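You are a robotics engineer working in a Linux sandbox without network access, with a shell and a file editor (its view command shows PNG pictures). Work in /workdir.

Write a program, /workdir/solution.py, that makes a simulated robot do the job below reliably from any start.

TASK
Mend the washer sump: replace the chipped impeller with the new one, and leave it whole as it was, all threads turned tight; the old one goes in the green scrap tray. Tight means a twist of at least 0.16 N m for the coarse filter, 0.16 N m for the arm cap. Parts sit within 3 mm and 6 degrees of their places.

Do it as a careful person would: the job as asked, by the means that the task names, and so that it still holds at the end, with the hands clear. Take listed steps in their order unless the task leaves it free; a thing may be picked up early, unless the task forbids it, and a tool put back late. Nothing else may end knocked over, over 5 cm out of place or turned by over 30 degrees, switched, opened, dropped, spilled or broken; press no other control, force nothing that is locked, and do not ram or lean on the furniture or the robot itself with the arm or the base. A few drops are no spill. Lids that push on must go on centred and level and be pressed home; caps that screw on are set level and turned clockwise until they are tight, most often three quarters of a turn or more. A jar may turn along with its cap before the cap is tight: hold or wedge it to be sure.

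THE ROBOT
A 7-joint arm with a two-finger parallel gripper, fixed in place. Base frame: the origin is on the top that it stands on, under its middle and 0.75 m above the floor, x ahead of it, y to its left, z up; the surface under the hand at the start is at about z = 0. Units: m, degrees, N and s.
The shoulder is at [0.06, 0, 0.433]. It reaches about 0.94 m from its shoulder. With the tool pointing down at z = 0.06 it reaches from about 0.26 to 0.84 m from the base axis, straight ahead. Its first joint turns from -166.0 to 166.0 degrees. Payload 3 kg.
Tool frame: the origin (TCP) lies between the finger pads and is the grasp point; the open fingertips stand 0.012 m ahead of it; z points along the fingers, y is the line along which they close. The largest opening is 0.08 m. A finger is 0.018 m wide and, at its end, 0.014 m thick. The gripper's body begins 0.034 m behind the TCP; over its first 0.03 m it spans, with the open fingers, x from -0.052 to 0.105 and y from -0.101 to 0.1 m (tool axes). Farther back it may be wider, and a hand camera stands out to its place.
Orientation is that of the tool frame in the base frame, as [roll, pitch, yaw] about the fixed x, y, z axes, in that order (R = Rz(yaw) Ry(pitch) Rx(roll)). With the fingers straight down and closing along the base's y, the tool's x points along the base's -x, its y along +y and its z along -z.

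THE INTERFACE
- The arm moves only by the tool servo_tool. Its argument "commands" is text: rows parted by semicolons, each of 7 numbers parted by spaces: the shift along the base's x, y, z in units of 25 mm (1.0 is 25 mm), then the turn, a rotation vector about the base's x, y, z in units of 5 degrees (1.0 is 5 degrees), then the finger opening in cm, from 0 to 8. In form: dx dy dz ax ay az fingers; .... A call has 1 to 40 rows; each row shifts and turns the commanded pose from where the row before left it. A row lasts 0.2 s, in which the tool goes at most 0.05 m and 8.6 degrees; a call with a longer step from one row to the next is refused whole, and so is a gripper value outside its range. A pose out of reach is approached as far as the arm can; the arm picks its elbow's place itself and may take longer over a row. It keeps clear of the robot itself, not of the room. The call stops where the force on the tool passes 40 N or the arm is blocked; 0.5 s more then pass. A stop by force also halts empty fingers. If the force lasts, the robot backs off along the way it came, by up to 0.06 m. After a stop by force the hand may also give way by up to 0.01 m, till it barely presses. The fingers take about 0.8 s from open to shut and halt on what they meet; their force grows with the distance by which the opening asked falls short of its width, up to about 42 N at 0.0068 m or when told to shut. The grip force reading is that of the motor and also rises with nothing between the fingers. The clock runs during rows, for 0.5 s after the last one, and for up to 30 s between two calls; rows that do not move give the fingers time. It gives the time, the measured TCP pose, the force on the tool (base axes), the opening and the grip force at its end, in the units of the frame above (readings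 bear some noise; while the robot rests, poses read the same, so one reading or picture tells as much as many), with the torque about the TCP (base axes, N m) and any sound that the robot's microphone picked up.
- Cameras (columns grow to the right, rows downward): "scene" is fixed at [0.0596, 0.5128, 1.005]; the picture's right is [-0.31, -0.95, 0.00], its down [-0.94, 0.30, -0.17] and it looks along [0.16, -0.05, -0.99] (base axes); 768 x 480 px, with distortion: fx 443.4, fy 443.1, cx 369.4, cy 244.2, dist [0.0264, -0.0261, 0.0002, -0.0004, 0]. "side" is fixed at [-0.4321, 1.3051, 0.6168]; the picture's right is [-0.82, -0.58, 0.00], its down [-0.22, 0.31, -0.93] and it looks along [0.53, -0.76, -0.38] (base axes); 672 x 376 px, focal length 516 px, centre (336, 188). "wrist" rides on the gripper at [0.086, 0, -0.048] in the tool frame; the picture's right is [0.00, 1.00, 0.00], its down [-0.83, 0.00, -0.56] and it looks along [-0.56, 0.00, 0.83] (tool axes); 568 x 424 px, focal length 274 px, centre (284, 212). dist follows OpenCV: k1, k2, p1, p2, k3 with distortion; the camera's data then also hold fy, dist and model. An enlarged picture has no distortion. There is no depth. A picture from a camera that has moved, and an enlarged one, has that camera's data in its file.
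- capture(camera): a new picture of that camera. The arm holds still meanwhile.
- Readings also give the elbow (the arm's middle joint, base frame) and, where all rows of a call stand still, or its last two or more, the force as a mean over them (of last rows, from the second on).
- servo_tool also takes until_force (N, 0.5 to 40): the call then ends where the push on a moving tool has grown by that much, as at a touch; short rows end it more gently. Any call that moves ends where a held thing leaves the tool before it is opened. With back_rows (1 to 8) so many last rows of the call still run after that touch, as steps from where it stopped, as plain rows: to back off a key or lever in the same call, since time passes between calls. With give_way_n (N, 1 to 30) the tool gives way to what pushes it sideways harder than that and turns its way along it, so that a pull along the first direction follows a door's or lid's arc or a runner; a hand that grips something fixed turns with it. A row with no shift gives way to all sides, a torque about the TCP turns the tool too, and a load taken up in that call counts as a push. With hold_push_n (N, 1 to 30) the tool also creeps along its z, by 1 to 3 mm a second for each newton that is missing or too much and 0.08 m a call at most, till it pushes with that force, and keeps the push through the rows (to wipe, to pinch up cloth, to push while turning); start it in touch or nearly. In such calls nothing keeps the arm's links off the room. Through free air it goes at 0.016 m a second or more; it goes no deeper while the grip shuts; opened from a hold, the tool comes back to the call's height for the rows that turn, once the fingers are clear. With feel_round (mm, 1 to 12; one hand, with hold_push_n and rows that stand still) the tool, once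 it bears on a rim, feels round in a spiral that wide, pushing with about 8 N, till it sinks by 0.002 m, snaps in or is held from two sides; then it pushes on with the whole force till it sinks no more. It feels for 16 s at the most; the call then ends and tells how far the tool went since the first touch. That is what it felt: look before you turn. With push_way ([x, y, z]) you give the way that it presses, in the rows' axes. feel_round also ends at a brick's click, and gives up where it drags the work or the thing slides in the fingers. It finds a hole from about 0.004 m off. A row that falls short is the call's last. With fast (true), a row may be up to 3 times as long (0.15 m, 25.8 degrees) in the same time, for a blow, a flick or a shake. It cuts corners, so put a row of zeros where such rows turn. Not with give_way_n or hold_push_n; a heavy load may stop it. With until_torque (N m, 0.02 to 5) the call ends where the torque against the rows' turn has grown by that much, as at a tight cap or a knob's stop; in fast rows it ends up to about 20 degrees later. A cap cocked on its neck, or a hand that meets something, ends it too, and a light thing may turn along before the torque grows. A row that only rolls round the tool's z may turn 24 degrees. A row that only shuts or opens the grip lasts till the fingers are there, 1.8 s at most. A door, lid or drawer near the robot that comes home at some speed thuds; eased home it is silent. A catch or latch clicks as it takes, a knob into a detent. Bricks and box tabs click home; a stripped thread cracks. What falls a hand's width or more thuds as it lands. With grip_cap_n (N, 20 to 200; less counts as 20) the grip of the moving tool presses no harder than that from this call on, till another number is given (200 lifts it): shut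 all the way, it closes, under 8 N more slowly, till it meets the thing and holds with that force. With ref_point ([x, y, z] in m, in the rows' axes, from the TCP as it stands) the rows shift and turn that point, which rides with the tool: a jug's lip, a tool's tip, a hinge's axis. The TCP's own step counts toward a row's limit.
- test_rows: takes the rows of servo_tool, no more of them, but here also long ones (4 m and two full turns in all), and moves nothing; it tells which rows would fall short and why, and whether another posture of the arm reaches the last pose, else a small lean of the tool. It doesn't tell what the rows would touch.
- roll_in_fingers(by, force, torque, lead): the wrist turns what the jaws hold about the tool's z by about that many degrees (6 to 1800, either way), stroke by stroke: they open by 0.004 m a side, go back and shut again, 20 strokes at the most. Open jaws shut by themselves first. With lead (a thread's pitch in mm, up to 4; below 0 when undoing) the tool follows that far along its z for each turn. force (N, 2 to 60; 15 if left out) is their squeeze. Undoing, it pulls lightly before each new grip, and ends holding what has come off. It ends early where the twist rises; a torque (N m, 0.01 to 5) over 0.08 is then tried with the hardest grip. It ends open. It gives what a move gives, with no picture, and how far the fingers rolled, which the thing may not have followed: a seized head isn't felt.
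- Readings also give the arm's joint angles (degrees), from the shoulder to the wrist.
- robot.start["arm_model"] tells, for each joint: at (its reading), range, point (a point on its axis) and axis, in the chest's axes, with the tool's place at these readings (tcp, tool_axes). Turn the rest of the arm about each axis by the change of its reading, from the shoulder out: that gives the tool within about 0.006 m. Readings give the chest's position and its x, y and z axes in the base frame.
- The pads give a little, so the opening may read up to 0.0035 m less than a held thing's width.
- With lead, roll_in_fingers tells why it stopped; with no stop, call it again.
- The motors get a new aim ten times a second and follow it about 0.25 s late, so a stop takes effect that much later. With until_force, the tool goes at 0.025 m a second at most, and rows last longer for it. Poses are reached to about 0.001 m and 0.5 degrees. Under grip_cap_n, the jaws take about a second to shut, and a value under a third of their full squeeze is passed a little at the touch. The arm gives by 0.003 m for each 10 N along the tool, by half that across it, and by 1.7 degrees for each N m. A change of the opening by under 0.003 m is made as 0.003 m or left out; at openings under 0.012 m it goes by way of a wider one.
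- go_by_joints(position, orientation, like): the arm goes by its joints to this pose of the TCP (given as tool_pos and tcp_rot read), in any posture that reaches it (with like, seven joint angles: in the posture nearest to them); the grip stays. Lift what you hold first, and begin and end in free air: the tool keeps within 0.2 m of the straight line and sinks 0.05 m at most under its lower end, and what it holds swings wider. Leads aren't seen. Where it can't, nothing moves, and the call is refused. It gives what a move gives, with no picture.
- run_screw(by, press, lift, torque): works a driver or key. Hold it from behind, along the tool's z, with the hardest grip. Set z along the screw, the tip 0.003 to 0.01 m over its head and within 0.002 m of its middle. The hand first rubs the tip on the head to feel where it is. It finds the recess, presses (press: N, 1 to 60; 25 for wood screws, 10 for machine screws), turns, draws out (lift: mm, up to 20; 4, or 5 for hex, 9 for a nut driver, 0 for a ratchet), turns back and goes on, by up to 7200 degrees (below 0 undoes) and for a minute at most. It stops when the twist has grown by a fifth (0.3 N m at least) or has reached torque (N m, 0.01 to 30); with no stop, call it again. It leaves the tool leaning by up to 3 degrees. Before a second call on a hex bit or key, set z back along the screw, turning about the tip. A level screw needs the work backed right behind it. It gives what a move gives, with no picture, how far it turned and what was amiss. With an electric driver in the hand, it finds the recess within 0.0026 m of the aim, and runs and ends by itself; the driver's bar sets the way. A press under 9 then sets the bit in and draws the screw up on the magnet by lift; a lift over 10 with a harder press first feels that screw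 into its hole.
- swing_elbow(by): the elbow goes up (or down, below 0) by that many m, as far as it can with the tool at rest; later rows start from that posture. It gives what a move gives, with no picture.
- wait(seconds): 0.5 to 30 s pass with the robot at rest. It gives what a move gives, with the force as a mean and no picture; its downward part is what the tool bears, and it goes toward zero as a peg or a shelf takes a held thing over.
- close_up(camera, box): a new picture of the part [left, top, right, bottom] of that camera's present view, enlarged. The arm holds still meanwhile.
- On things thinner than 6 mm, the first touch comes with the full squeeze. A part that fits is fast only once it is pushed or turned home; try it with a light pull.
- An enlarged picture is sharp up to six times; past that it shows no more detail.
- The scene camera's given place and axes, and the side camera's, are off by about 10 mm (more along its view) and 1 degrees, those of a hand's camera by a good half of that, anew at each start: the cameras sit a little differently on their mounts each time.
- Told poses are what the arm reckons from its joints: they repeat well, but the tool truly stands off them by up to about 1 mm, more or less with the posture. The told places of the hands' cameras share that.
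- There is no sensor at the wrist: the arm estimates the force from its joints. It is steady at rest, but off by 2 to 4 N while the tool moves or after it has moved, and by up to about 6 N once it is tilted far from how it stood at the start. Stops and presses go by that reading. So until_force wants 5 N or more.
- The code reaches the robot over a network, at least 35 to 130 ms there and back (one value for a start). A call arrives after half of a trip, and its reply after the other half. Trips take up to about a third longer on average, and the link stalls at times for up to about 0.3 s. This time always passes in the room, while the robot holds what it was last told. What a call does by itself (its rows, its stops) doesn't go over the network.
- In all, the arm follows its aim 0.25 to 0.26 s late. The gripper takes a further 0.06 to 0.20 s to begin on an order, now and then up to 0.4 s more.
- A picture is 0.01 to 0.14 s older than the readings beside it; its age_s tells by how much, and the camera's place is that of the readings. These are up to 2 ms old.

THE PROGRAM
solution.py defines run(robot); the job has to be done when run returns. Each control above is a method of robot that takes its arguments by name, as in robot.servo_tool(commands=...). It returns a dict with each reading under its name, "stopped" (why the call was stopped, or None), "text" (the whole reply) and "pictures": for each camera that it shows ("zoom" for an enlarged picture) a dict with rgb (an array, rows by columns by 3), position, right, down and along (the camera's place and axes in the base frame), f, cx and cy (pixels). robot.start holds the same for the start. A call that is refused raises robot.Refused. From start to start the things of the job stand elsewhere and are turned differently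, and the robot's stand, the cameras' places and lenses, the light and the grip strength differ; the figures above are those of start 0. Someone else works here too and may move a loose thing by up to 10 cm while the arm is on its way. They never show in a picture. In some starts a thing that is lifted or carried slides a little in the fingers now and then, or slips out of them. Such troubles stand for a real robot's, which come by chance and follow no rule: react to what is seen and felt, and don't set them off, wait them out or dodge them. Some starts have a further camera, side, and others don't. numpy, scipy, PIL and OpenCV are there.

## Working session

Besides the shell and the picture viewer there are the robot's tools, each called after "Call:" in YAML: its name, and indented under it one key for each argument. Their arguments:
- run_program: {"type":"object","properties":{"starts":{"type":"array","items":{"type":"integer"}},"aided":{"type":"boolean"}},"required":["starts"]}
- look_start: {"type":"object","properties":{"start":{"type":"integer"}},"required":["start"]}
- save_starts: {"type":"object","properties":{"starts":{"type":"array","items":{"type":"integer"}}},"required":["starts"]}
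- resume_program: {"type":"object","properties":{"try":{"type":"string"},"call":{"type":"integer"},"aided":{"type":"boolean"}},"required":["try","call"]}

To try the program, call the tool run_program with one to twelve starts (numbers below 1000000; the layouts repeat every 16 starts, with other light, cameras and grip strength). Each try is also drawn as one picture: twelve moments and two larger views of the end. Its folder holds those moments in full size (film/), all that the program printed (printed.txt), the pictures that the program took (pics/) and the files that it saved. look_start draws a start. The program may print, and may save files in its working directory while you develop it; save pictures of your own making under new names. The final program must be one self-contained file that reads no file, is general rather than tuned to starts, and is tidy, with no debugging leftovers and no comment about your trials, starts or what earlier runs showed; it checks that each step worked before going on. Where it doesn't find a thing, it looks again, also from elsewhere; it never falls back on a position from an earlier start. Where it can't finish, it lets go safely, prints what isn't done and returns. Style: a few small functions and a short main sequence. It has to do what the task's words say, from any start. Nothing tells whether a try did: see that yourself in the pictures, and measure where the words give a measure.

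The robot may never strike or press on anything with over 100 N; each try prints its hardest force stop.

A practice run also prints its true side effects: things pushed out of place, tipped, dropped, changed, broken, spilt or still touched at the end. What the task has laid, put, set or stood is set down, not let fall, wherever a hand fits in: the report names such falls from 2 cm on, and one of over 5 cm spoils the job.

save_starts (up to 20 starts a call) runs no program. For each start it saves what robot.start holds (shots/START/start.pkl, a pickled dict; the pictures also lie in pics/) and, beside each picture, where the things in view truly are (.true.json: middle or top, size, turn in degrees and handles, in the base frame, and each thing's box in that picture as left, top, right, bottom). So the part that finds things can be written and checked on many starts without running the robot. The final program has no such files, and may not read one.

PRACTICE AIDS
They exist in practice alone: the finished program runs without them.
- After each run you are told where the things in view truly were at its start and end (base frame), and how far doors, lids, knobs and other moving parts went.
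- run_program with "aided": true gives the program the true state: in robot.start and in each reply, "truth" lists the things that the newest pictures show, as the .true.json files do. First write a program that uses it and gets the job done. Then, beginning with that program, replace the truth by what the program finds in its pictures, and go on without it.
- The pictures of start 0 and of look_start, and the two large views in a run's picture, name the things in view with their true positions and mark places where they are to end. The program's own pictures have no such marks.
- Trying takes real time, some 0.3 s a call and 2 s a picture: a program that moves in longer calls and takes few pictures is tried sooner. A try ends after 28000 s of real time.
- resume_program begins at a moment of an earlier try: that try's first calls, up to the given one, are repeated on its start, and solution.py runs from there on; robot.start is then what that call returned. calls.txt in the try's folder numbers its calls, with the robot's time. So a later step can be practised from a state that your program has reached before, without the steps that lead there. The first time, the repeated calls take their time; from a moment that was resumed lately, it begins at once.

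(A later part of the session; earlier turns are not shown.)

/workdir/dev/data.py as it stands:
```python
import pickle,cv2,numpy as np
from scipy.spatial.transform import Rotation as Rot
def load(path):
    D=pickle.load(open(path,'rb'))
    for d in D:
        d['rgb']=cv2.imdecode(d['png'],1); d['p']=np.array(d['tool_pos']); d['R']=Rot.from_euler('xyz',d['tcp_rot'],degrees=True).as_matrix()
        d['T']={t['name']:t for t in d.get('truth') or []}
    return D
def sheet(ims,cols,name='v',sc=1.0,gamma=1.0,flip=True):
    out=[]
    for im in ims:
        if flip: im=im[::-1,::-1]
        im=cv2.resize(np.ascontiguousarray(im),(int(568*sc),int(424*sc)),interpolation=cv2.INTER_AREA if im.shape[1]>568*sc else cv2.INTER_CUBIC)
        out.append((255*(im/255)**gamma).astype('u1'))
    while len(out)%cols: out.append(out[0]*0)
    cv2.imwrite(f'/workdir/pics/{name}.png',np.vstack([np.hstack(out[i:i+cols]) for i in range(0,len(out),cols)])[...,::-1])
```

```bash
cd /workdir/dev && cat p6_job.py probe.py build.py lib.py
```

```text
# ---------------------------------------------------------------- knowing where things are

CALIBRATION_VIEWS = [shift(0, v, z) @ downward(yaw, lean) for v, z, yaw, lean in (
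    (-0.02, 0.31, -90, 0), (-0.02, 0.2, -130, 0), (-0.02, 0.2, -45, 0), (-0.08, 0.2, -90, 20))]


class Bench:
    """The arm and all that is known of the things round it."""

    def __init__(self, robot):
        self.arm, self.parts = Arm(robot), kit()
        self.sump, self.tray = SUMP.at(None), TRAY.at(None)
        self.cap, self.sieve = self.parts[0], self.parts[5]
        self.seated = self.parts[:-1]
        self.site = None                # the sump's pose at the start

    def things(self, but=None):
        fixed = [STAND, BOARD.at(self.site), LEAFLET.at(self.site)]
        return [thing for thing in (*fixed, self.sump, self.tray, *self.parts)
                if thing.frame is not None and thing is not but and not thing.loose]

    def others(self, thing):
        return self.things(thing) + [self.arm.hand()]

    def relief(self, but=None):
        return Relief(self.things(but), self.site[2, 3])

    def seat(self, part):
        return self.sump.frame @ shift(*np.multiply(part.seat, MM))

    def height_on_seat(self, part):
        """By how many mm a part stands above its seat; infinite if it isn't upright over it."""
        offset = inverse(self.seat(part)) @ part.frame
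        turned = abs(wrap(heading(offset[:, 0]))) if part is self.sieve else 0
        return offset[2, 3] / MM if np.hypot(*offset[:2, 3]) < 2.5 * MM and max(tilt(offset), turned) < 4 else np.inf

    def look_from(self, tool):
        self.arm.travel(tool, self.relief(), 80)
        if tool[2, 3] > 0.19:
            self.arm.straighten()
        return self.arm.look()

    def view(self, place, height, swing=-90):
        """A tool pose from which the hand camera sees a place well."""
        views = [shift(*place + height * UP) @ downward(heading(self.site[:, 0]) + swing + more)
                 @ shift(x=max(0.0, 0.62 * height - 0.056)) for more in (0, 30, -30, 60, -60, 90, -90, 180)]
        return next(filter(self.arm.reaches, views), views[0])

    def set_site(self, frame, height):
        self.site = self.sump.frame = shift(z=height - frame[2, 3]) @ level(frame)
        for part in self.seated:
            part.frame = self.seat(part)

    def sump_guesses(self, camera):
        """Poses of the sump, from the sieve's dots in enlarged pictures of what looks like the red cap."""
        picture, tried = self.arm.look(camera), []
        for spot in colour_spots(picture, self.cap, [], Relief([], self.cap.seat[2] * MM), 12):
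            if all(np.linalg.norm(spot - other) > 0.1 for other in tried):
                tried.append(spot)
                pixels = picture.project(spot + np.array(list(product((-0.16, 0.16), (-0.16, 0.16), [-0.05]))))
                box = np.clip([pixels.min(0), pixels.max(0)], 0, picture.rgb.shape[1::-1])
                zoom = self.arm.close_up(camera, box)
                dots = sieve_dots(zoom)
                frame = dots and level(sieve_pose(zoom, dots))
                if dots and np.linalg.norm((carried(frame, np.array([*POST, 0]) * MM)[0] - spot)[:2]) < 0.05:
                    yield shift(*spot[:2]) @ pose(axes=frame[:3, :3]) @ shift(-POST[0] * MM)

    def calibrate(self):
        """Find the hand camera's true pose, and the sump's, from several pictures of the sieve."""
        views = []
        for view in CALIBRATION_VIEWS:
            picture = self.look_from(self.site @ view)
            dots = sieve_dots(picture)
            if dots is None:
                return False
            views.append((picture, dots))
            self.set_site(sieve_pose(picture, dots), 0)
        correction, sieve, misfit = calibrate(views)
        if misfit < 0.6:
            self.arm.correction = correction
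            self.set_site(sieve, sieve[2, 3] - self.sieve.seat[2] * MM)
        return misfit < 0.6

    def find_sump(self):
        start = self.arm.tool
        for swing in (0, 35, -35, 70, -70):
            self.arm.go(shift(*self.arm.shoulder) @ turn("z", swing) @ shift(*-self.arm.shoulder) @ start)
            for guess in chain(self.sump_guesses("scene"), self.sump_guesses("wrist")):
                self.set_site(guess, 0)
                if self.calibrate():
                    return True
                self.arm.travel(start, self.relief())
                break

    def sump_seen(self, picture):
        """The sump's pose by the dots of the sieve while that is on it, else by its own edges; or None."""
        if self.sieve in self.seated:
            dots = sieve_dots(picture)
            return dots and level(sieve_pose(picture, dots) @ inverse(self.sieve.frame) @ self.sump.frame)
        return self.measure(picture, self.sump, (8, 8, 0, 0, 0, 3))

    def survey(self):
        """Look at the sump from above and bring its pose, and that of the parts on it, up to date."""
        for height, swing in ((0.2, -90), (0.3, -60), (0.2, -90), (0.26, -120)):
            picture = self.look_from(self.sump.frame @ shift(0, -0.02, height) @ downward(swing))
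            frame = self.sump_seen(picture)
            if frame is not None:
                frame[2, 3] = self.site[2, 3]
                change, far = frame @ inverse(self.sump.frame), apart(frame, self.sump.frame) > 0.02
                for thing in (self.sump, *self.seated):
                    thing.frame = change @ thing.frame
                if not far:
                    return picture
        raise Trouble("the sump was not seen")

    def measure(self, picture, thing, spread, about=None):
        """A thing's pose near its supposed one, or None if the picture doesn't show it there."""
        if thing.name == self.sieve.name:
            dots = sieve_dots(picture)
            return dots and sieve_pose(picture, dots)
        others = [other for other in self.others(None) if other.name != thing.name]
        found = fit(picture, thing, others, spread, about)
        return found.thing.frame if found.quality > GOOD_FIT else None

    def seek(self, picture, thing, supposed):
        """A thing's pose anywhere in a picture, or None."""
        if thing is self.sieve:
            return self.measure(picture, thing, None)
        if supposed is not None and not thing.loose:
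            leaning = 4 * (tilt(supposed) > 1)
            frame = self.measure(picture, thing, (6, 6, 2 + leaning, leaning, leaning, 4 * (thing.symmetry > 0)))
            if frame is not None and apart(frame, supposed) < 6 * MM:
                return frame
        likely = [frame for frame in (supposed, isinstance(thing, Part) and self.seat(thing)) if np.ndim(frame)]
        found, merit = search(picture, thing, self.others(thing), self.relief(thing), likely)
        if not merit or found.quality < GOOD_FIT:
            return None
        if tilt(found.thing.frame) > 6:
            return found.thing.frame
        return self.measure(picture, thing.at(level(found.thing.frame)), (3, 3, 3, 0, 0, 3 * (thing.symmetry > 0)))

    def vantages(self, thing):
        """Pictures of the place where a thing was last, then of the whole bench."""
        places = [(-0.17, -0.09), (-0.2, -0.3), (0.05, -0.2), (-0.3, 0.05), (0.25, 0), (0, 0.03), (-0.42, -0.25)]
        views = [self.view(carried(self.site, np.array([u, v, 0]))[0], 0.26) for u, v in places]
        if thing.frame is not None:
            views = [self.view(thing.frame[:3, 3] * (1, 1, 0), 0.24, swing) for swing in (-90, 30)] + views
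        for view in filter(self.arm.reaches, views):
            yield self.look_from(view)
        yield self.arm.look("scene")

    def locate(self, thing):
        """Find a thing from close above it, looking from further off and elsewhere if need be."""
        supposed, vantages, looks = None if thing.loose else thing.frame, self.vantages(thing), 0
        while True:
            if supposed is None or looks == 3:
                supposed, looks, picture = None, 0, next(vantages, None)
                if picture is None:
                    raise Trouble(f"the {thing.name} was not found")
            else:
                place, looks = thing.at(supposed).middle()[:3, 3], looks + 1
                picture = self.look_from(self.view(place, *thing.seen_from))
            found = self.seek(picture, thing, supposed)
            if looks and found is not None and apart(thing.at(found).middle(), shift(*place)) < 0.02:
                thing.frame, thing.loose = found, False
                return True
            supposed, thing.loose = found, True

    def look_at_load(self):
        """Measure how the part lies in the fingers."""
        arm, part, picture = self.arm, self.arm.load, self.arm.look()
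        spin = 3 * (part.symmetry > 0)
        frame = self.measure(picture, part, (7, 1.5, 7, 0.5, 5, spin), arm.tool)
        if frame is not None and part is not self.sieve and tilt(inverse(part.frame) @ frame) < 2.5:
            frame = self.measure(picture, part.at(pose(frame[:3, 3], part.frame[:3, :3])), (2, 1, 2, 0, 0, spin), arm.tool)
        if frame is not None and apart(frame, part.frame) < 0.02:
            part.frame, arm.in_hand = frame, inverse(arm.tool) @ frame
            return True


# ---------------------------------------------------------------- taking and setting down

SPARE = 18      # mm by which the open fingers are wider than what they take
MAX_LEAN = 45


def choose_hold(bench, part):
    """The best hold on a loose part that the arm reaches and for which there is room."""
    arm, relief = bench.arm, bench.relief(part)
    choices = []
    for cost, grip, width in holds(part):
        tool = part.frame @ grip
        leaning = 180 - tilt(tool)
        if leaning <= MAX_LEAN and abs(tool[2, 1]) < 0.6 and arm.reaches(tool):
            skin = carried(tool, hand_skin(min(width + SPARE, 80)))
            if relief.lack(skin, 2) < 0:
                yaw = abs(wrap(heading(tool[:, 1]) + 90 - heading(bench.site[:, 0]) - part.swing))
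                choices.append((cost + 0.1 * leaning + 0.03 * yaw + 8 * (relief.lack(skin, 12) > 0), grip, width))
    for _, grip, width in sorted(choices, key=lambda choice: choice[0]):
        if hand(width + 4, part.frame @ grip).distance(part.skin()).min() > 0:
            return grip, width
    raise Trouble(f"there is no room to take the {part.name}")


def take(bench, part):
    """Close the fingers on a part that has just been seen, and undo its thread if it is on one."""
    arm, height = bench.arm, bench.height_on_seat(part)
    if height < part.thread + 3:
        yaw = heading((inverse(bench.sump.frame) @ part.frame)[:, 0]) if part.symmetry else 0
        part.frame = above(bench.seat(part), max(height, 0)) @ turn("z", yaw)
        grip, width = turn("z", -nearest_like(part, yaw)) @ part.grip(), part.width
    else:
        grip, width = choose_hold(bench, part)
    opening = min(width + SPARE, 80)
    arm.travel(part.frame @ grip, bench.relief(), opening)
    if arm.lower(part.frame @ grip, 12) > 3:
        raise Trouble(f"the fingers met something on the way to the {part.name}")
    if part in bench.seated:
        bench.seated.remove(part)
    arm.fingers(0)
    if abs(arm.width - width) > 5:
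        arm.fingers(opening)
        raise Trouble(f"the fingers did not close on the {part.name}")
    if height < part.thread - 1.5:
        arm.screw(-360 * part.thread / part.pitch - 720, part.pitch)
        if "come off" not in arm.stop:
            arm.fingers(opening)
            raise Trouble(f"the {part.name} did not come off its thread")
    arm.load, arm.in_hand = part, inverse(grip)
    arm.go(above(arm.tool, 10), step=6, until_force=20)
    if arm.stop:
        arm.release()
        raise Trouble(f"the {part.name} is stuck")


def nearest_like(part, yaw):
    """The nearest turn about its axis after which a part looks as before."""
    return round(yaw * part.symmetry / 360) * 360 / part.symmetry if part.symmetry else yaw


def standing(bench, part, places, room):
    """Tool poses that set the held part on level ground at these places, as upright as it can be,
    with so many mm free round it and with room for the hand."""
    arm, relief = bench.arm, bench.relief(part)
    fingers, body = hand_skin(min(arm.width + SPARE, 80)), part.at(arm.in_hand).skin()

    def badness(lean):
        gap = np.subtract(*(carried(downward(0, lean), points)[:, 2].min() for points in (body, fingers)))
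        return tilt(downward(0, lean) @ arm.in_hand) + 3 * max(gap / MM, 0)

    lean = min(range(-MAX_LEAN, MAX_LEAN + 1), key=badness)
    for place, more in product(places, (0, 30, -30, 60, -60, 90, -90, 135, 180)):
        tool = downward(heading(bench.site[:, 0]) + part.swing + more, lean)
        tool = shift(*place - part.at(tool @ arm.in_hand).middle()[:3, 3]) @ tool
        points, hand_points = carried(tool, body), carried(tool, fingers)
        ground = relief.under(0.8 * points + 0.2 * place).min()
        if arm.reaches(tool) and relief.under(points, room).max() < ground + MM:
            rise = ground - min(points[:, 2].min(), hand_points[:, 2].min())
            if relief.lack(hand_points, 6) < rise + 0.1 * MM:
                yield shift(z=rise) @ tool


def set_down(bench, part, tool):
    arm = bench.arm
    arm.travel(tool, bench.relief(part))
    before = arm.in_hand
    bench.look_at_load()
    tool = shift(z=(tool @ before)[2, 3] - (tool @ arm.in_hand)[2, 3]) @ tool
    if arm.lower(tool, 7, beyond=10) > 6 or not arm.stop:
        return False
    part.loose = tilt(part.frame) > 5
    part.frame = part.frame if part.loose else level(part.frame)
    arm.release()
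    return True


def park(bench, part):
    """Set the held part down at its resting place, or at the nearest free one."""
    grid = np.array(list(product(range(-380, 301, 10), range(-380, 61, 10))))
    grid = grid[np.argsort(np.linalg.norm(grid - part.rest, axis=1))]
    places = carried(bench.site, np.c_[grid, 0 * grid[:, 0]] * MM)
    for _ in range(3):
        tools = chain(standing(bench, part, places[:150], 30), standing(bench, part, places, 16))
        tool = next(tools, None)
        if tool is None:
            break
        if set_down(bench, part, tool):
            return
        places = places[np.linalg.norm((places - part.middle()[:3, 3])[:, :2], axis=1) > 0.09]
    raise Trouble(f"there is no place for the {part.name}")


def let_go(bench):
    """Set down whatever is held, and rise."""
    arm = bench.arm
    with suppress(Trouble):
        if arm.load:
            park(bench, arm.load)
    with suppress(Trouble):
        if arm.load:
            arm.lower(shift(z=-arm.tool[2, 3]) @ arm.tool, 7)
            arm.load.loose = True
            arm.release()
    with suppress(Trouble):
        arm.go(above(arm.tool, max(0.18 - arm.tool[2, 3], 0) / MM))


# ---------------------------------------------------------------- fitting

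OFFSETS = [(0, 0), (0, 0)] + [(reach * np.cos(angle), reach * np.sin(angle))
                              for reach in (1.2, 2.2) for angle in np.arange(5) * 0.8 * np.pi + reach]


def insert(bench, part):
    """Lower the held part onto its seat, or onto the start of its thread, and open the fingers."""
    arm, seat = bench.arm, bench.seat(part)
    yaw = heading((inverse(seat) @ seat @ part.grip())[:, 1]) - heading(inverse(arm.in_hand)[:, 1])
    seat = seat @ turn("z", nearest_like(part, wrap(yaw)))
    arm.travel(above(seat, part.entry) @ inverse(arm.in_hand), bench.relief(part))
    for attempt, offset in enumerate(OFFSETS):
        if attempt in (0, 1, 7) and not bench.look_at_load():
            raise Trouble(f"the {part.name} was not seen in the fingers")
        tool = shift(*np.multiply(offset, MM)) @ seat @ inverse(arm.in_hand)
        arm.go(above(tool, part.entry + 4), step=20)
        arm.lower(above(tool, max(part.entry - 6, part.thread + 2)), 12)
        if not arm.stop:
            arm.lower(above(tool, part.thread), 12, beyond=6)
        if (arm.tool[2, 3] - tool[2, 3]) / MM < part.thread + 2.2:
            arm.release()
            return
        arm.go(above(arm.tool, part.entry + 6 - (arm.tool[2, 3] - tool[2, 3]) / MM), step=20)
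    raise Trouble(f"the {part.name} did not go in")


def tighten(bench, part):
    """Screw down a part that stands on its thread until the twist rises, then give it a firm last turn."""
    arm, opening = bench.arm, min(part.width + SPARE, 80)
    height = np.clip((part.frame[2, 3] - bench.seat(part)[2, 3]) / MM, 0, part.thread)
    tool = above(bench.seat(part), height + 0.5) @ part.grip()
    if apart(arm.tool, tool) > 0.01:
        arm.travel(tool, bench.relief(), opening)
        arm.lower(tool, 12)
    arm.go(tool)
    rolled = arm.screw(360 * height / part.pitch + 330, part.pitch, torque=0.25)
    risen = "rose to the torque" in arm.stop
    arm.fingers(opening)
    if not risen or height - rolled * part.pitch / 360 > 2:
        raise Trouble(f"the {part.name} did not screw down")
    if arm.joints[6] > 60:
        arm.go(arm.tool @ turn("z", -50))
    arm.fingers(0)
    arm.go(arm.tool @ turn("z", 30), until_torque=0.6)
    arm.fingers(opening)
    part.frame = bench.seat(part)


def is_seated(bench, part):
    """Whether a part is seen on its seat, from above the sump or else from close by."""
    frame = bench.measure(bench.survey(), part, (3, 3, 4, 0, 0, {2: 12, 6: 30}.get(part.symmetry, 0)))
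    if frame is None or not abs(bench.height_on_seat(part.at(frame))) < 2.2:
        bench.locate(part)
    else:
        part.frame = frame
    return abs(bench.height_on_seat(part)) < 2.2


# ---------------------------------------------------------------- the steps of the job

def pick_up(bench, part):
    if part in bench.seated:
        is_seated(bench, part)
    else:
        bench.locate(part)
    take(bench, part)


def take_off(bench, part):
    pick_up(bench, part)
    park(bench, part)
    return True


def scrap(bench, part):
    bench.locate(bench.tray)
    pick_up(bench, part)
    tool = next(standing(bench, part, [bench.tray.frame[:3, 3]], 4), None)
    if tool is None or not set_down(bench, part, tool):
        raise Trouble(f"the {part.name} could not be set in the tray")
    bench.locate(part)
    return True


def put_on(bench, part):
    bench.locate(part)
    if bench.height_on_seat(part) > part.thread + 2.2:
        upright = tilt(part.frame) < 6
        take(bench, part)
        if not upright or tilt(bench.arm.in_hand @ part.grip()) > 12:
            park(bench, part)
            return False
        insert(bench, part)
    if part.thread:
        tighten(bench, part)
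    if is_seated(bench, part):
        bench.seated.append(part)
        return True


def persist(bench, step, *things):
    """Try a step until it reports success, letting go safely after each mishap."""
    for _ in range(8):
        try:
            if step(bench, *things):
                return True
        except (Trouble, bench.arm.robot.Refused) as trouble:
            print("Trying again:", trouble)
            let_go(bench)
    return False


def run(robot):
    bench = Bench(robot)
    *covering, old, new = bench.parts
    steps = [("find the sump", Bench.find_sump)]
    steps += [(f"find the {thing.name}", Bench.locate, thing) for thing in (bench.tray, new)]
    steps += [(f"take off the {part.name}", take_off, part) for part in covering]
    steps += [(f"put the {old.name} in the tray", scrap, old)]
    steps += [(f"fit the {part.name}", put_on, part) for part in (new, *reversed(covering))]
    while steps and persist(bench, *steps[0][1:]):
        steps.pop(0)
    let_go(bench)
    print("Not done: " + "; ".join(step[0] for step in steps) if steps else "The sump is mended.")


# ================================================================ development probe
import pickle, time, traceback, builtins
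_LOG = open('log.txt', 'w'); _DATA = open('data.pkl', 'wb'); _S = {'t': 0, 'n': 0, 'bench': None, 'depth': 0, 'truth': {}, 'pic': -1}
def log(*a): builtins.print('%6.1f c%-3d' % (_S['t'], _S['n']), '  ' * _S['depth'], *a, file=_LOG, flush=True)
def print(*a): log('PRINT', *a); builtins.print('%.0f' % _S['t'], *a)
def _six(T):
    if T is None or not np.ndim(T): return str(T)
    b = _S['bench']; T = inverse(b.site) @ T if b and b.site is not None else T
    return '(%.1f %.1f %.1f y%.1f t%.1f)' % (*T[:3, 3] / MM, heading(T[:, 1]) - 90, tilt(T))
def _fmt(x):
    if isinstance(x, Fit): return 'q%.2f n%d ' % (x.quality, 0 if x.pixels is None else len(x.pixels)) + _six(x.thing.frame)
    if isinstance(x, Thing): return x.name + _six(x.frame)
    if isinstance(x, np.ndarray) and x.shape == (4, 4): return _six(x)
    if isinstance(x, (float, np.floating)): return '%.2f' % x
    if isinstance(x, (tuple, list)): return '[' + ' '.join(map(_fmt, x[:6])) + ']'
    if isinstance(x, (Bench, Arm, Relief, Picture)): return ''
    return str(x)[:60].replace('\n', '')
def _trace(owner, name, before=True, args=True):
    f = owner[name] if isinstance(owner, dict) else getattr(owner, name)
    def g(*a, **k):
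        what = name + ' ' + (' '.join(filter(None, map(_fmt, a))) if args is True else ' '.join(_fmt(a[i]) for i in args)); t = time.process_time()
        if before: log('>', what); _S['depth'] += 1
        try: r = f(*a, **k)
        finally: _S['depth'] -= before
        t = time.process_time() - t
        log('<' if before else '=', name if before else what, '->', _fmt(r), '[%.1fs]' % t if t > 1 else '', _S['bench'].arm.stop[:50] if name in ('lower', 'screw') else '')
        return r
    owner.__setitem__(name, g) if isinstance(owner, dict) else setattr(owner, name, g)
for _n in ('take_off', 'scrap', 'put_on', 'insert', 'tighten', 'park', 'let_go', 'is_seated', 'take'): _trace(globals(), _n)
for _n in ('choose_hold', 'set_down'): _trace(globals(), _n, False)
for _n in ('fit', 'search'): _trace(globals(), _n, False, (1,))
_trace(globals(), 'sieve_pose', False, ()); _trace(globals(), 'calibrate', False, ())
_trace(Bench, 'locate'); _trace(Arm, 'lower', False); _trace(Arm, 'screw', False)
_search = search
def search(picture, thing, *a, **k):
    global fit
    keep, fit = fit, _fit
    try: return _search(picture, thing, *a, **k)
    finally: fit = keep
_fit = [c.cell_contents for c in fit.__closure__ if callable(c.cell_contents)][0]
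_lal = Bench.look_at_load
def _look_at_load(self):
    before = self.arm.in_hand; r = _lal(self); d = self.arm.in_hand @ inverse(before)
    log('in hand', r, np.round((self.arm.in_hand - before)[:3, 3] / MM, 1), np.round(Rotation.from_matrix(d[:3, :3]).as_rotvec(degrees=True), 1)); return r
Bench.look_at_load = _look_at_load
_init = Bench.__init__
def _binit(self, robot): _S['bench'] = self; _init(self, robot)
Bench.__init__ = _binit
class _Robot:
    def __init__(self, robot): self.r, self.start, self.Refused = robot, robot.start, robot.Refused
    def __getattr__(self, name):
        def call(**k):
            k = _hook(self, name, k)
            r = getattr(self.r, name)(**k); _S['n'] += 1; _S['t'] = r.get('t', _S['t']); b = _S['bench']
            sound = [l for l in r['text'].splitlines() if 'sound' in l and 'none' not in l]
            if sound: log('SOUND', sound)
            if r['stopped'] and not ('until_force' in k and 'changed by as much' in r['stopped']) or name == 'go_by_joints': log('STOP', name, r['stopped'], r.get('joint angles'))
            if name == 'capture':
                _S['pic'] += 1; pic = r['pictures'][k['camera']]; e = {a: v for a, v in pic.items() if a != 'rgb'}
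                e.update(png=cv2.imencode('.png', pic['rgb'])[1], cam=k['camera'], tool=b.arm.tool, width=b.arm.width, corr=b.arm.correction, site=b.site, truth=r.get('truth'), seated=[p.name for p in b.seated],
                         frames={t.name: (t.frame, t.loose) for t in (b.sump, b.tray, *b.parts)}, load=b.arm.load and b.arm.load.name, t=_S['t'])
                pickle.dump(e, _DATA); _DATA.flush(); log('PIC', _S['pic'], k['camera'], _six(b.arm.tool), b.arm.joints)
                for t in [t for t in r.get('truth') or [] if 'yaw' in t and 'leaflet' not in t['name'] and 'board' not in t['name'] and 'green' not in t['name']]:
                    c = np.array(t.get('centre', t.get('top'))); old = _S['truth'].get(t['name']); _S['truth'][t['name']] = c, t['yaw']
                    if b.site is not None and (old is None or np.abs(old[0] - c).max() > .0015 or abs(wrap(old[1] - t['yaw'])) > 1.5):
                        log('   truth', t['name'], np.round(carried(inverse(b.site), c)[0] / MM, 1), 'yaw %.0f' % wrap(t['yaw'] - heading(b.site[:, 0])), 'tilt', t.get('tilt'))
            return r
        return call
def _hook(robot, name, k): return k
_run = run
def run(robot):
    try: _run(_Robot(robot))
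    except Exception: log(traceback.format_exc()); raise
    finally: log('cpu', time.process_time())
import sys
parts=['p1_geom','p2_things','p3_sight','p3b_find','p4_room','p3c_search','p5_arm','p6_job']
if 'final' not in sys.argv: parts+=['probe']+[a for a in sys.argv[1:]]
open('/workdir/solution.py','w').write(''.join(open(f'/workdir/dev/{p}.py').read() for p in parts))
import os
for _f in ('p1_geom','p2_things','p3_sight','p3b_find','p4_room','p3c_search','p5_arm','p6_job'):
    if os.path.exists(f'/workdir/dev/{_f}.py'): exec(compile(open(f'/workdir/dev/{_f}.py').read(),f'/workdir/dev/{_f}.py','exec'))
from data import load,sheet
import time
np.set_printoptions(suppress=True,linewidth=200)
NOM=pose([0.086,0,-0.048],Rotation.from_matrix(np.c_[[0,1,0],[-0.8273,0,-0.5616],[-0.5616,0,0.8273]]).as_matrix())
def attach(D,x):
    for d in D:
        p=Picture.of(d); d['tool']=p.camera@inverse(NOM); p.camera=d['tool']@pose(NOM[:3,3]+x[:3],NOM[:3,:3]@Rotation.from_rotvec(x[3:6]).as_matrix()); d['pic']=p
def draw(pic,thing,others=(),sc=2,gamma=.7,im=None,col=(0,255,0)):
    if im is None: im=cv2.resize((255*(pic.rgb/255)**gamma).astype('u1'),None,fx=sc,fy=sc,interpolation=cv2.INTER_CUBIC)
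    for x,y in pic.project(seen_edges(pic,thing,list(others))[0]): cv2.circle(im,(int(((x+.5)*sc-.5)*8),int(((y+.5)*sc-.5)*8)),11,col,-1,cv2.LINE_AA,3)
    return im
def truthpose(t): return shift(*t['centre'])@turn('z',t['yaw'])@shift(z=-t['size'][2]/2)
def six(T): return np.round(np.r_[T[:3,3]/MM,Rotation.from_matrix(T[:3,:3]).as_rotvec(degrees=True)],1)
import pickle,glob
class _R: pass
def stream(run):
    f=open(glob.glob(f'/workdir/runs/{run}*/data.pkl')[0],'rb'); D=[]
    while True:
        try: D.append(pickle.load(f))
        except EOFError: return D
def replay(d):
    """bench and picture as they were at a logged picture"""
    r=_R(); r.start=pickle.load(open('/workdir/shots/3/start.pkl','rb')); b=Bench(r)
    d['rgb']=cv2.imdecode(d['png'],1); p=Picture.of(d)
    if d['cam']=='wrist': p.camera=p.camera@d['corr']
    b.site=d['site']; b.arm.tool=d['tool']; b.arm.width=d['width']; b.K={t.name:t for t in (b.sump,b.tray,*b.parts)}
    for n,(f,l) in d['frames'].items(): b.K[n].frame,b.K[n].loose=f,l
    b.seated=[b.K[n] for n in d['seated']]; b.T={t['name']:t for t in d['truth'] or []}
    if d['load']: b.arm.load=b.K[d['load']]; b.arm.in_hand=inverse(d['tool'])@b.arm.load.frame
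    return b,p
def crop(im,pic,thing,half=90,sc=2):
    x,y=pic.project(thing.middle()[:3,3][None])[0]*sc
    return cv2.getRectSubPix(im,(int(half*2*sc*568/424),half*2*sc),(float(x),float(y)))
```

```bash
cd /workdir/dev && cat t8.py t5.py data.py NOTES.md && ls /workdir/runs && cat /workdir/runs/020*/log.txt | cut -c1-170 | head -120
```

```text
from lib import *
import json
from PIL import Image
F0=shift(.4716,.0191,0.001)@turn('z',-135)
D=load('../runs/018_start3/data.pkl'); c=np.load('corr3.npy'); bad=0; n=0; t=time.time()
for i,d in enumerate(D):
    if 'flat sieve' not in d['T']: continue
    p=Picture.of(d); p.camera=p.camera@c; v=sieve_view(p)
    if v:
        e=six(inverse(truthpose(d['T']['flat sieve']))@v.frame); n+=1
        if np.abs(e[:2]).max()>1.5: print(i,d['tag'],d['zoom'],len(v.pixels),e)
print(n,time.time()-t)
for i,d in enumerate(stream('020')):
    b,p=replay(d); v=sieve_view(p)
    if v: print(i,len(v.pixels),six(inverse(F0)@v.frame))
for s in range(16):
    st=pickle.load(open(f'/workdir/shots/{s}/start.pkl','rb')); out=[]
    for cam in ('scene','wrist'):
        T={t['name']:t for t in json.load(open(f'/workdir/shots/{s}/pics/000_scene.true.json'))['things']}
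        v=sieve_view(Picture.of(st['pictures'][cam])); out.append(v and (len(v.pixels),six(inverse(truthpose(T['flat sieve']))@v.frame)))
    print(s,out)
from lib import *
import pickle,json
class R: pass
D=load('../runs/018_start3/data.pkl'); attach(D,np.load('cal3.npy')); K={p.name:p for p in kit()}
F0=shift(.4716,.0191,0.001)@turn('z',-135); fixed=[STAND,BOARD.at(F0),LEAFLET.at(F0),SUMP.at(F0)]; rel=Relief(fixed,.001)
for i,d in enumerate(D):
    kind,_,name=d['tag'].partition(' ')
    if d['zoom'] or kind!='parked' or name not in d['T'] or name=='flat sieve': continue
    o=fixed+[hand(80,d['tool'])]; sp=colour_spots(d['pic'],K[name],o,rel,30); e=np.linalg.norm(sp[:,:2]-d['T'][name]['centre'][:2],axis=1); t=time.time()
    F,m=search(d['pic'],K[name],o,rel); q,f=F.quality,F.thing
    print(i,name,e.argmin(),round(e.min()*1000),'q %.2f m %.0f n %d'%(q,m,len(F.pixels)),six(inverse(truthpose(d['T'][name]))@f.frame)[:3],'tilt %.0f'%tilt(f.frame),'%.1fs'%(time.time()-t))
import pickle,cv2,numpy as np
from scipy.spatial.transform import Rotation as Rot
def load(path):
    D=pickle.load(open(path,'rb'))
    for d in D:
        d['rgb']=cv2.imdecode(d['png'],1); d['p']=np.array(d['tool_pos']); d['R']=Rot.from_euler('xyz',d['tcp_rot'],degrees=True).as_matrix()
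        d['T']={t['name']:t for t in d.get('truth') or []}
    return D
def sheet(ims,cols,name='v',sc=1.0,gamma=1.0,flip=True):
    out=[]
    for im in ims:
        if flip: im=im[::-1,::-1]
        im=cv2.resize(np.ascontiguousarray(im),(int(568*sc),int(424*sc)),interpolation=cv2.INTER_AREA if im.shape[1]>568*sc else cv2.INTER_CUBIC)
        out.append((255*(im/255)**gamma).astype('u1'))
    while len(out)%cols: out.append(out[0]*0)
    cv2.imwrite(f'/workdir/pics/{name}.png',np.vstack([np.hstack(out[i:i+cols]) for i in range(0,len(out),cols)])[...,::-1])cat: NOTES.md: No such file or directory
```

View /workdir/start0/pics/000_scene.png

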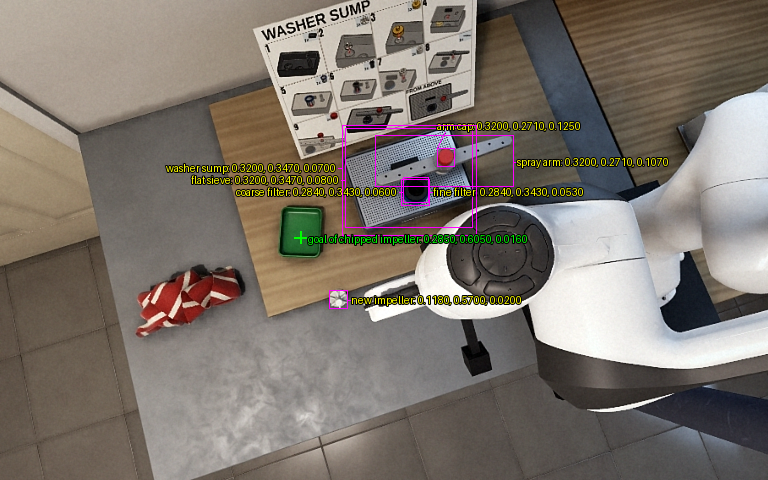

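```bash
cd /workdir && ls . dev runs && cut -c1-170 runs/020*/log.txt | head -120
```

```text
.:
dev
pics
runs
shots
solution.py
start0

dev:
aided.py
arm.py
base.py
build.py
cal.py
cal2.py
cal3.npy
cal3.py
collect.py
corr3.npy
data.py
dims.py
dims1.py
dims2.py
dots.py
lib.py
m16.py
mont.py
p1_geom.py
p2_things.py
p3_sight.py
p3a.py
p3b_find.py
p3c_search.py
p4_room.py
p5_arm.py
p6_job.py
probe.py
rect.py
t1.py
t2.py
t3.py
t4.py
t5.py
t6.py
t7.py
t8.py
v1.py
v2.py

runs:
002_start4
003_start4
004_start4
005_start4
006_start4
007_start4
008_start4
009_start4
010_start4
011_start4
012_start4
013_start4
014_start4
015_start4
016_start1
016_start2
016_start3
016_start5
017_start1
017_start2
017_start3
017_start5
017_start6
017_start7
018_start3
019_start3
020_start3
   0.8 c2    PIC 0 scene (463.4 12.8 342.3 y0.0 t180.0) [0.5, -17.5, 1.3, 152.0, 0.5, 45.5, 1.4]
   0.8 c4    = sieve_pose  -> (463.1 38.2 66.7 y-134.2 t1.0)  
   3.6 c6    PIC 1 wrist (0.4 -19.6 310.3 y-269.9 t179.7) [-2.3, -15.1, 12.2, 155.0, 4.5, 40.1, 50.2]
   3.6 c6    = sieve_pose  -> (18.1 22.4 69.7 y-0.7 t0.7)  
   6.0 c8    PIC 2 wrist (-0.4 -20.8 199.7 y50.0 t179.7) [-8.4, 4.1, 13.1, 157.0, -2.3, 18.9, 91.8]
   6.0 c8    = sieve_pose  -> (-1.2 5.0 69.1 y0.0 t0.7)  
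   9.6 c10   PIC 3 wrist (-0.0 -19.4 199.0 y-224.9 t179.8) [-14.6, 4.9, 18.3, 156.1, -4.2, 19.3, 7.5]
   9.6 c10   = sieve_pose  -> (-0.0 -1.2 69.5 y-0.0 t0.7)  
  12.3 c12   PIC 4 wrist (-0.3 -80.0 200.6 y89.9 t160.2) [-12.7, 3.9, 20.5, 153.7, 23.5, 37.6, 32.3]
  12.3 c12   = sieve_pose  -> (-0.5 1.0 70.0 y0.2 t0.7)  
  12.3 c12   = sieve_pose  -> (1.7 -4.8 69.7 y-0.2 t0.7)  
  12.3 c12   = calibrate  -> [(354.5 -318.6 5.7 y-224.9 t1.3) (1.1 -1.0 63.2 y-0.2 t1.2) 1.48]  
  17.5 c15   PIC 5 scene (-95.7 -219.9 341.8 y-190.3 t179.8) [6.8, -19.9, 30.6, 151.5, 14.0, 46.7, -8.7]
  17.5 c17   = sieve_pose  -> (-140.2 -21.2 67.7 y-179.6 t1.0)  
  17.5 c18   = sieve_pose  -> (-140.2 -21.3 67.8 y-179.6 t1.0)  
  17.5 c19   = sieve_pose  -> (-6.3 -20.5 67.5 y0.4 t1.1)  
  17.5 c20   PIC 6 wrist (-95.7 -219.9 341.8 y-190.3 t179.8) [6.8, -19.9, 30.6, 151.5, 14.0, 46.7, -8.7]
  17.5 c22   = sieve_pose  -> (0.1 0.5 72.0 y-0.2 t0.7)  
  17.5 c23   = sieve_pose  -> (-33.7 -42.9 128.0 y72.7 t50.0)  
  23.8 c29   PIC 7 scene (224.7 116.1 341.9 y-260.4 t179.7) [-33.8, -17.4, 0.4, 151.9, 0.6, 45.6, 1.2]
  23.8 c30   = sieve_pose  -> (-6.1 -20.1 66.7 y0.4 t1.0)  
  27.2 c32   PIC 8 wrist (-0.4 -20.3 310.0 y89.8 t179.6) [-17.5, -17.4, 27.4, 155.6, 11.6, 40.8, 44.2]
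  27.2 c32   = sieve_pose  -> (9.3 25.0 69.6 y-0.7 t0.7)  
  29.6 c34   PIC 9 wrist (0.2 -20.1 199.9 y50.2 t179.9) [-26.5, 5.1, 29.5, 156.3, -7.5, 19.4, 94.7]
  29.6 c34   = sieve_pose  -> (-0.7 -0.3 69.3 y0.0 t0.7)  
  35.2 c36   STOP go_by_joints None [3.5, 4.3, 1.2, 156.2, -0.3, 19.6, 4.9]
  35.2 c37   PIC 10 wrist (-0.6 -20.1 200.5 y-225.0 t179.9) [3.5, 4.3, 1.2, 156.2, -0.3, 19.6, 4.9]
  35.2 c37   = sieve_pose  -> (-0.1 -1.0 69.7 y0.0 t0.7)  
  37.9 c39   PIC 11 wrist (-0.1 -80.4 199.3 y-269.7 t160.0) [4.6, 3.9, 3.4, 153.5, 25.7, 38.0, 30.3]
  37.9 c39   = sieve_pose  -> (-0.6 0.7 69.8 y0.2 t0.7)  
  37.9 c39   = sieve_pose  -> (1.3 0.5 69.6 y-0.2 t0.7)  
  37.9 c39   = calibrate  -> [(347.6 -324.8 0.2 y-225.0 t0.5) (1.1 -0.3 69.2 y-0.2 t0.1) 0.18]  
  37.9 c39   > locate scrap trayNone
  40.8 c41     PIC 12 wrist (-169.5 -195.2 260.3 y89.7 t179.7) [21.4, 5.2, 13.5, 140.9, -1.6, 34.1, 81.4]
  40.8 c41     = search scrap trayNone -> [q0.54 n308 (-250.6 28.2 7.0 y-180.0 t2.1) 52.06] [4.9s] 
  40.8 c41     = fit scrap tray(-250.6 28.2 7.0 y-180.0 t0.0) -> q0.51 n311 (-249.7 26.3 9.3 y-180.7 t0.0)  
  48.7 c43     PIC 13 wrist (-249.2 -4.1 160.1 y89.9 t179.8) [12.8, 35.3, 5.9, 111.5, -6.6, 33.2, 68.2]
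  48.7 c43     = search scrap trayNone -> [q0.55 n330 (-250.5 26.0 11.9 y-179.5 t2.0) 57.26] [2.8s] 
  48.7 c43     = fit scrap tray(-250.5 26.0 11.9 y-179.5 t0.0) -> q0.52 n356 (-250.3 25.3 11.7 y-179.9 t0.0)  
  48.7 c43   < locate -> True [8.1s] 
  48.7 c43   > locate new impellerNone
  54.6 c45     PIC 14 wrist (-170.3 -196.0 260.0 y-269.7 t179.8) [22.8, 5.2, 12.3, 140.9, -2.3, 33.9, 81.6]
  54.6 c45     = search new impellerNone -> [q0.55 n254 (-176.6 139.8 66.1 y85.7 t32.9) 43.71] [10.2s] 
  68.5 c47     PIC 15 wrist (-173.7 145.9 202.6 y89.9 t179.9) [1.3, 33.2, 2.3, 107.0, -2.1, 40.0, 49.9]
  68.5 c47     = search new impellerNone -> [q0.73 n249 (-94.8 80.2 85.2 y-92.5 t95.9) 62.58] [10.3s] 
  80.8 c49     PIC 16 wrist (-94.9 68.8 173.9 y89.9 t179.9) [1.9, 23.0, 2.0, 131.1, -2.0, 26.0, 50.6]
  80.8 c49     = search new impellerNone -> [q0.80 n247 (-87.0 67.9 94.4 y-96.1 t122.3) 69.69] [11.3s] 
  80.8 c49   < locate -> True [32.1s] 
  80.8 c49   > take_off arm cap(76.0 -0.0 116.0 y0.0 t0.0)
  80.8 c49     > is_seated arm cap(76.0 -0.0 116.0 y0.0 t0.0)
  94.2 c51       PIC 17 wrist (0.4 -20.3 199.8 y89.9 t179.9) [2.1, 4.0, 2.5, 156.4, -0.8, 19.6, 50.4]
  94.2 c51       = sieve_pose  -> (-0.2 0.0 67.7 y-0.0 t0.1)  
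  94.2 c51       = fit arm cap(76.0 -0.1 116.0 y-0.0 t0.0) -> q0.62 n119 (75.4 -0.3 116.5 y-0.0 t0.0)  
  94.2 c51     < is_seated -> True  
  94.2 c51     > take arm cap(75.4 -0.3 116.5 y-0.0 t0.0)
  99.2 c53       = lower (76.0 -0.1 130.5 y90.0 t180.0) 12 -> 0.39  
 196.5 c56       STOP roll_in_fingers it has come off its thread and is still held [-62.4, 19.9, 43.9, 156.6, -58.1, 16.3, -200.5]
 196.5 c56       = screw -1680.00 3 -> -1181.00  it has come off its thread and is still held
 197.7 c57     < take -> None  
 197.7 c57     > park arm cap(76.2 -0.6 141.1 y-78.0 t0.2)
 207.3 c60       PIC 18 wrist (-340.4 -270.5 28.8 y-269.8 t179.9) [51.3, 56.4, -6.8, 96.5, 12.3, 27.9, 81.3]
 207.3 c60          truth arm cap [-340.5 -270.2   20.8] yaw -178 tilt 0
 207.3 c60       = fit arm cap(-340.3 -270.5 14.8 y0.2 t0.1) -> q0.37 n102 (-341.5 -267.0 11.8 y0.2 t6.9)  
 207.3 c60       in hand True [-3.6  1.2  3. ] [ 0.3 -7.   0. ]
 210.0 c61       = lower (-340.0 -270.0 16.8 y90.0 t180.0) 7 -> -0.83  stopped in row 9: the force on the tool changed by
 211.3 c62       = set_down arm cap(76.2 -0.6 141.1 y-78.0 t0.2) (-340.0 -270.0 13.8 y90.0 t180.0) -> True  
 211.3 c62     < park -> None  
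 211.3 c62   < take_off -> True  
 211.3 c62   > take_off spray arm(76.0 -0.1 98.0 y-0.0 t0.0)
 211.3 c62     > is_seated spray arm(76.0 -0.1 98.0 y-0.0 t0.0)
 217.2 c65       PIC 19 wrist (-0.7 -19.9 200.1 y89.8 t179.8) [23.6, 4.4, -17.9, 156.3, 4.4, 19.5, 46.6]
 217.2 c65          truth arm cap [-339.8 -269.5    7.8] yaw -178 tilt 0
 217.2 c65       = sieve_pose  -> (0.1 -0.2 68.1 y-0.1 t0.1)  
 217.2 c65       = fit spray arm(76.2 -0.4 98.0 y-0.1 t0.0) -> q0.61 n346 (75.8 -0.5 98.6 y0.1 t0.0)  
 217.2 c65     < is_seated -> True  
 217.2 c65     > take spray arm(75.8 -0.5 98.6 y0.1 t0.0)
 224.0 c67       = lower (76.2 -0.4 113.6 y-179.9 t180.0) 12 -> -0.35  
 226.9 c69     < take -> None  
 226.9 c69     > park spray arm(76.0 0.2 108.8 y0.1 t0.3)
 232.8 c72       PIC 20 wrist (-200.0 -370.1 29.0 y-180.0 t179.8) [58.2, 44.2, -1.6, 126.2, 7.7, 9.6, 4.4]
 232.8 c72          truth spray arm [-200.  -370.1   20.8] yaw -0 tilt 2
 232.8 c72          truth arm cap [-356.2 -332.4    7.8] yaw 179 tilt 0
 232.8 c72       = fit spray arm(-200.0 -370.1 14.0 y0.0 t0.2) -> q0.61 n190 (-200.4 -370.3 13.8 y-0.1 t2.2)  
 232.8 c72       = fit spray arm(-200.4 -370.3 13.8 y0.0 t0.2) -> q0.47 n193 (-200.1 -370.3 13.8 y0.2 t0.2)  
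 232.8 c72       in hand True [-0.   0.1  0.2] [ 0.  -0.  -0.2]
 235.4 c73       = lower (-200.0 -370.0 14.7 y-180.0 t180.0) 7 -> 1.05  stopped in row 9: the force on the tool changed by
 236.8 c74       = set_down spray arm(76.0 0.2 108.8 y0.1 t0.3) (-200.0 -370.0 14.5 y-180.0 t180.0) -> True  
 236.8 c74     < park -> None  
 236.8 c74   < take_off -> True  
 236.8 c74   > take_off bearing ring(76.2 -0.4 72.0 y-0.1 t0.0)
 236.8 c74     > is_seated bearing ring(76.2 -0.4 72.0 y-0.1 t0.0)
 244.2 c77       STOP go_by_joints None [13.3, 4.0, -8.2, 156.3, 1.0, 20.1, 49.1]
 244.2 c78       PIC 21 wrist (0.3 -21.1 200.2 y-270.0 t179.6) [13.3, 4.0, -8.2, 156.3, 1.0, 20.1, 49.1]
 244.2 c78          truth spray arm [-200.  -370.1    7.8] yaw -0 tilt 0
 244.2 c78       = sieve_pose  -> (0.1 -0.1 68.0 y-0.1 t0.1)  
 244.2 c78       = fit bearing ring(76.3 -0.2 72.0 y-0.1 t0.0) -> q0.65 n73 (76.5 0.8 70.4 y-0.1 t0.0)  
 244.2 c78     < is_seated -> True  
 244.2 c78     > take bearing ring(76.5 0.8 70.4 y-0.1 t0.0)
 250.5 c80       = lower (76.3 -0.2 95.0 y89.9 t180.0) 12 -> 0.15  
 252.4 c81   Traceback (most recent call last):
  File "solution.py", line 1279, in run
    try: _run(_Robot(robot))
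         ~~~~^^^^^^^^^^^^^^^
  File "solution.py", line 1202, in run
    while steps and persist(bench, *steps[0][1:]):
                    ~~~~~~~^^^^^^^^^^^^^^^^^^^^^^
  File "solution.py", line 1186, in persist
    if step(bench, *things):
       ~~~~^^^^^^^^^^^^^^^^
  File "solution.py", line 1230, in g
    try: r = f(*a, **k)
             ~^^^^^^^^^
  File "solution.py", line 1151, in take_off
    pick_up(bench, part)
    ~~~~~~~^^^^^^^^^^^^^
  File "solution.py", line 1147, in pick_up
    take(bench, part)
    ~~~~^^^^^^^^^^^^^
  File "solution.py", line 1230, in g
    try: r = f(*a, **k)
```

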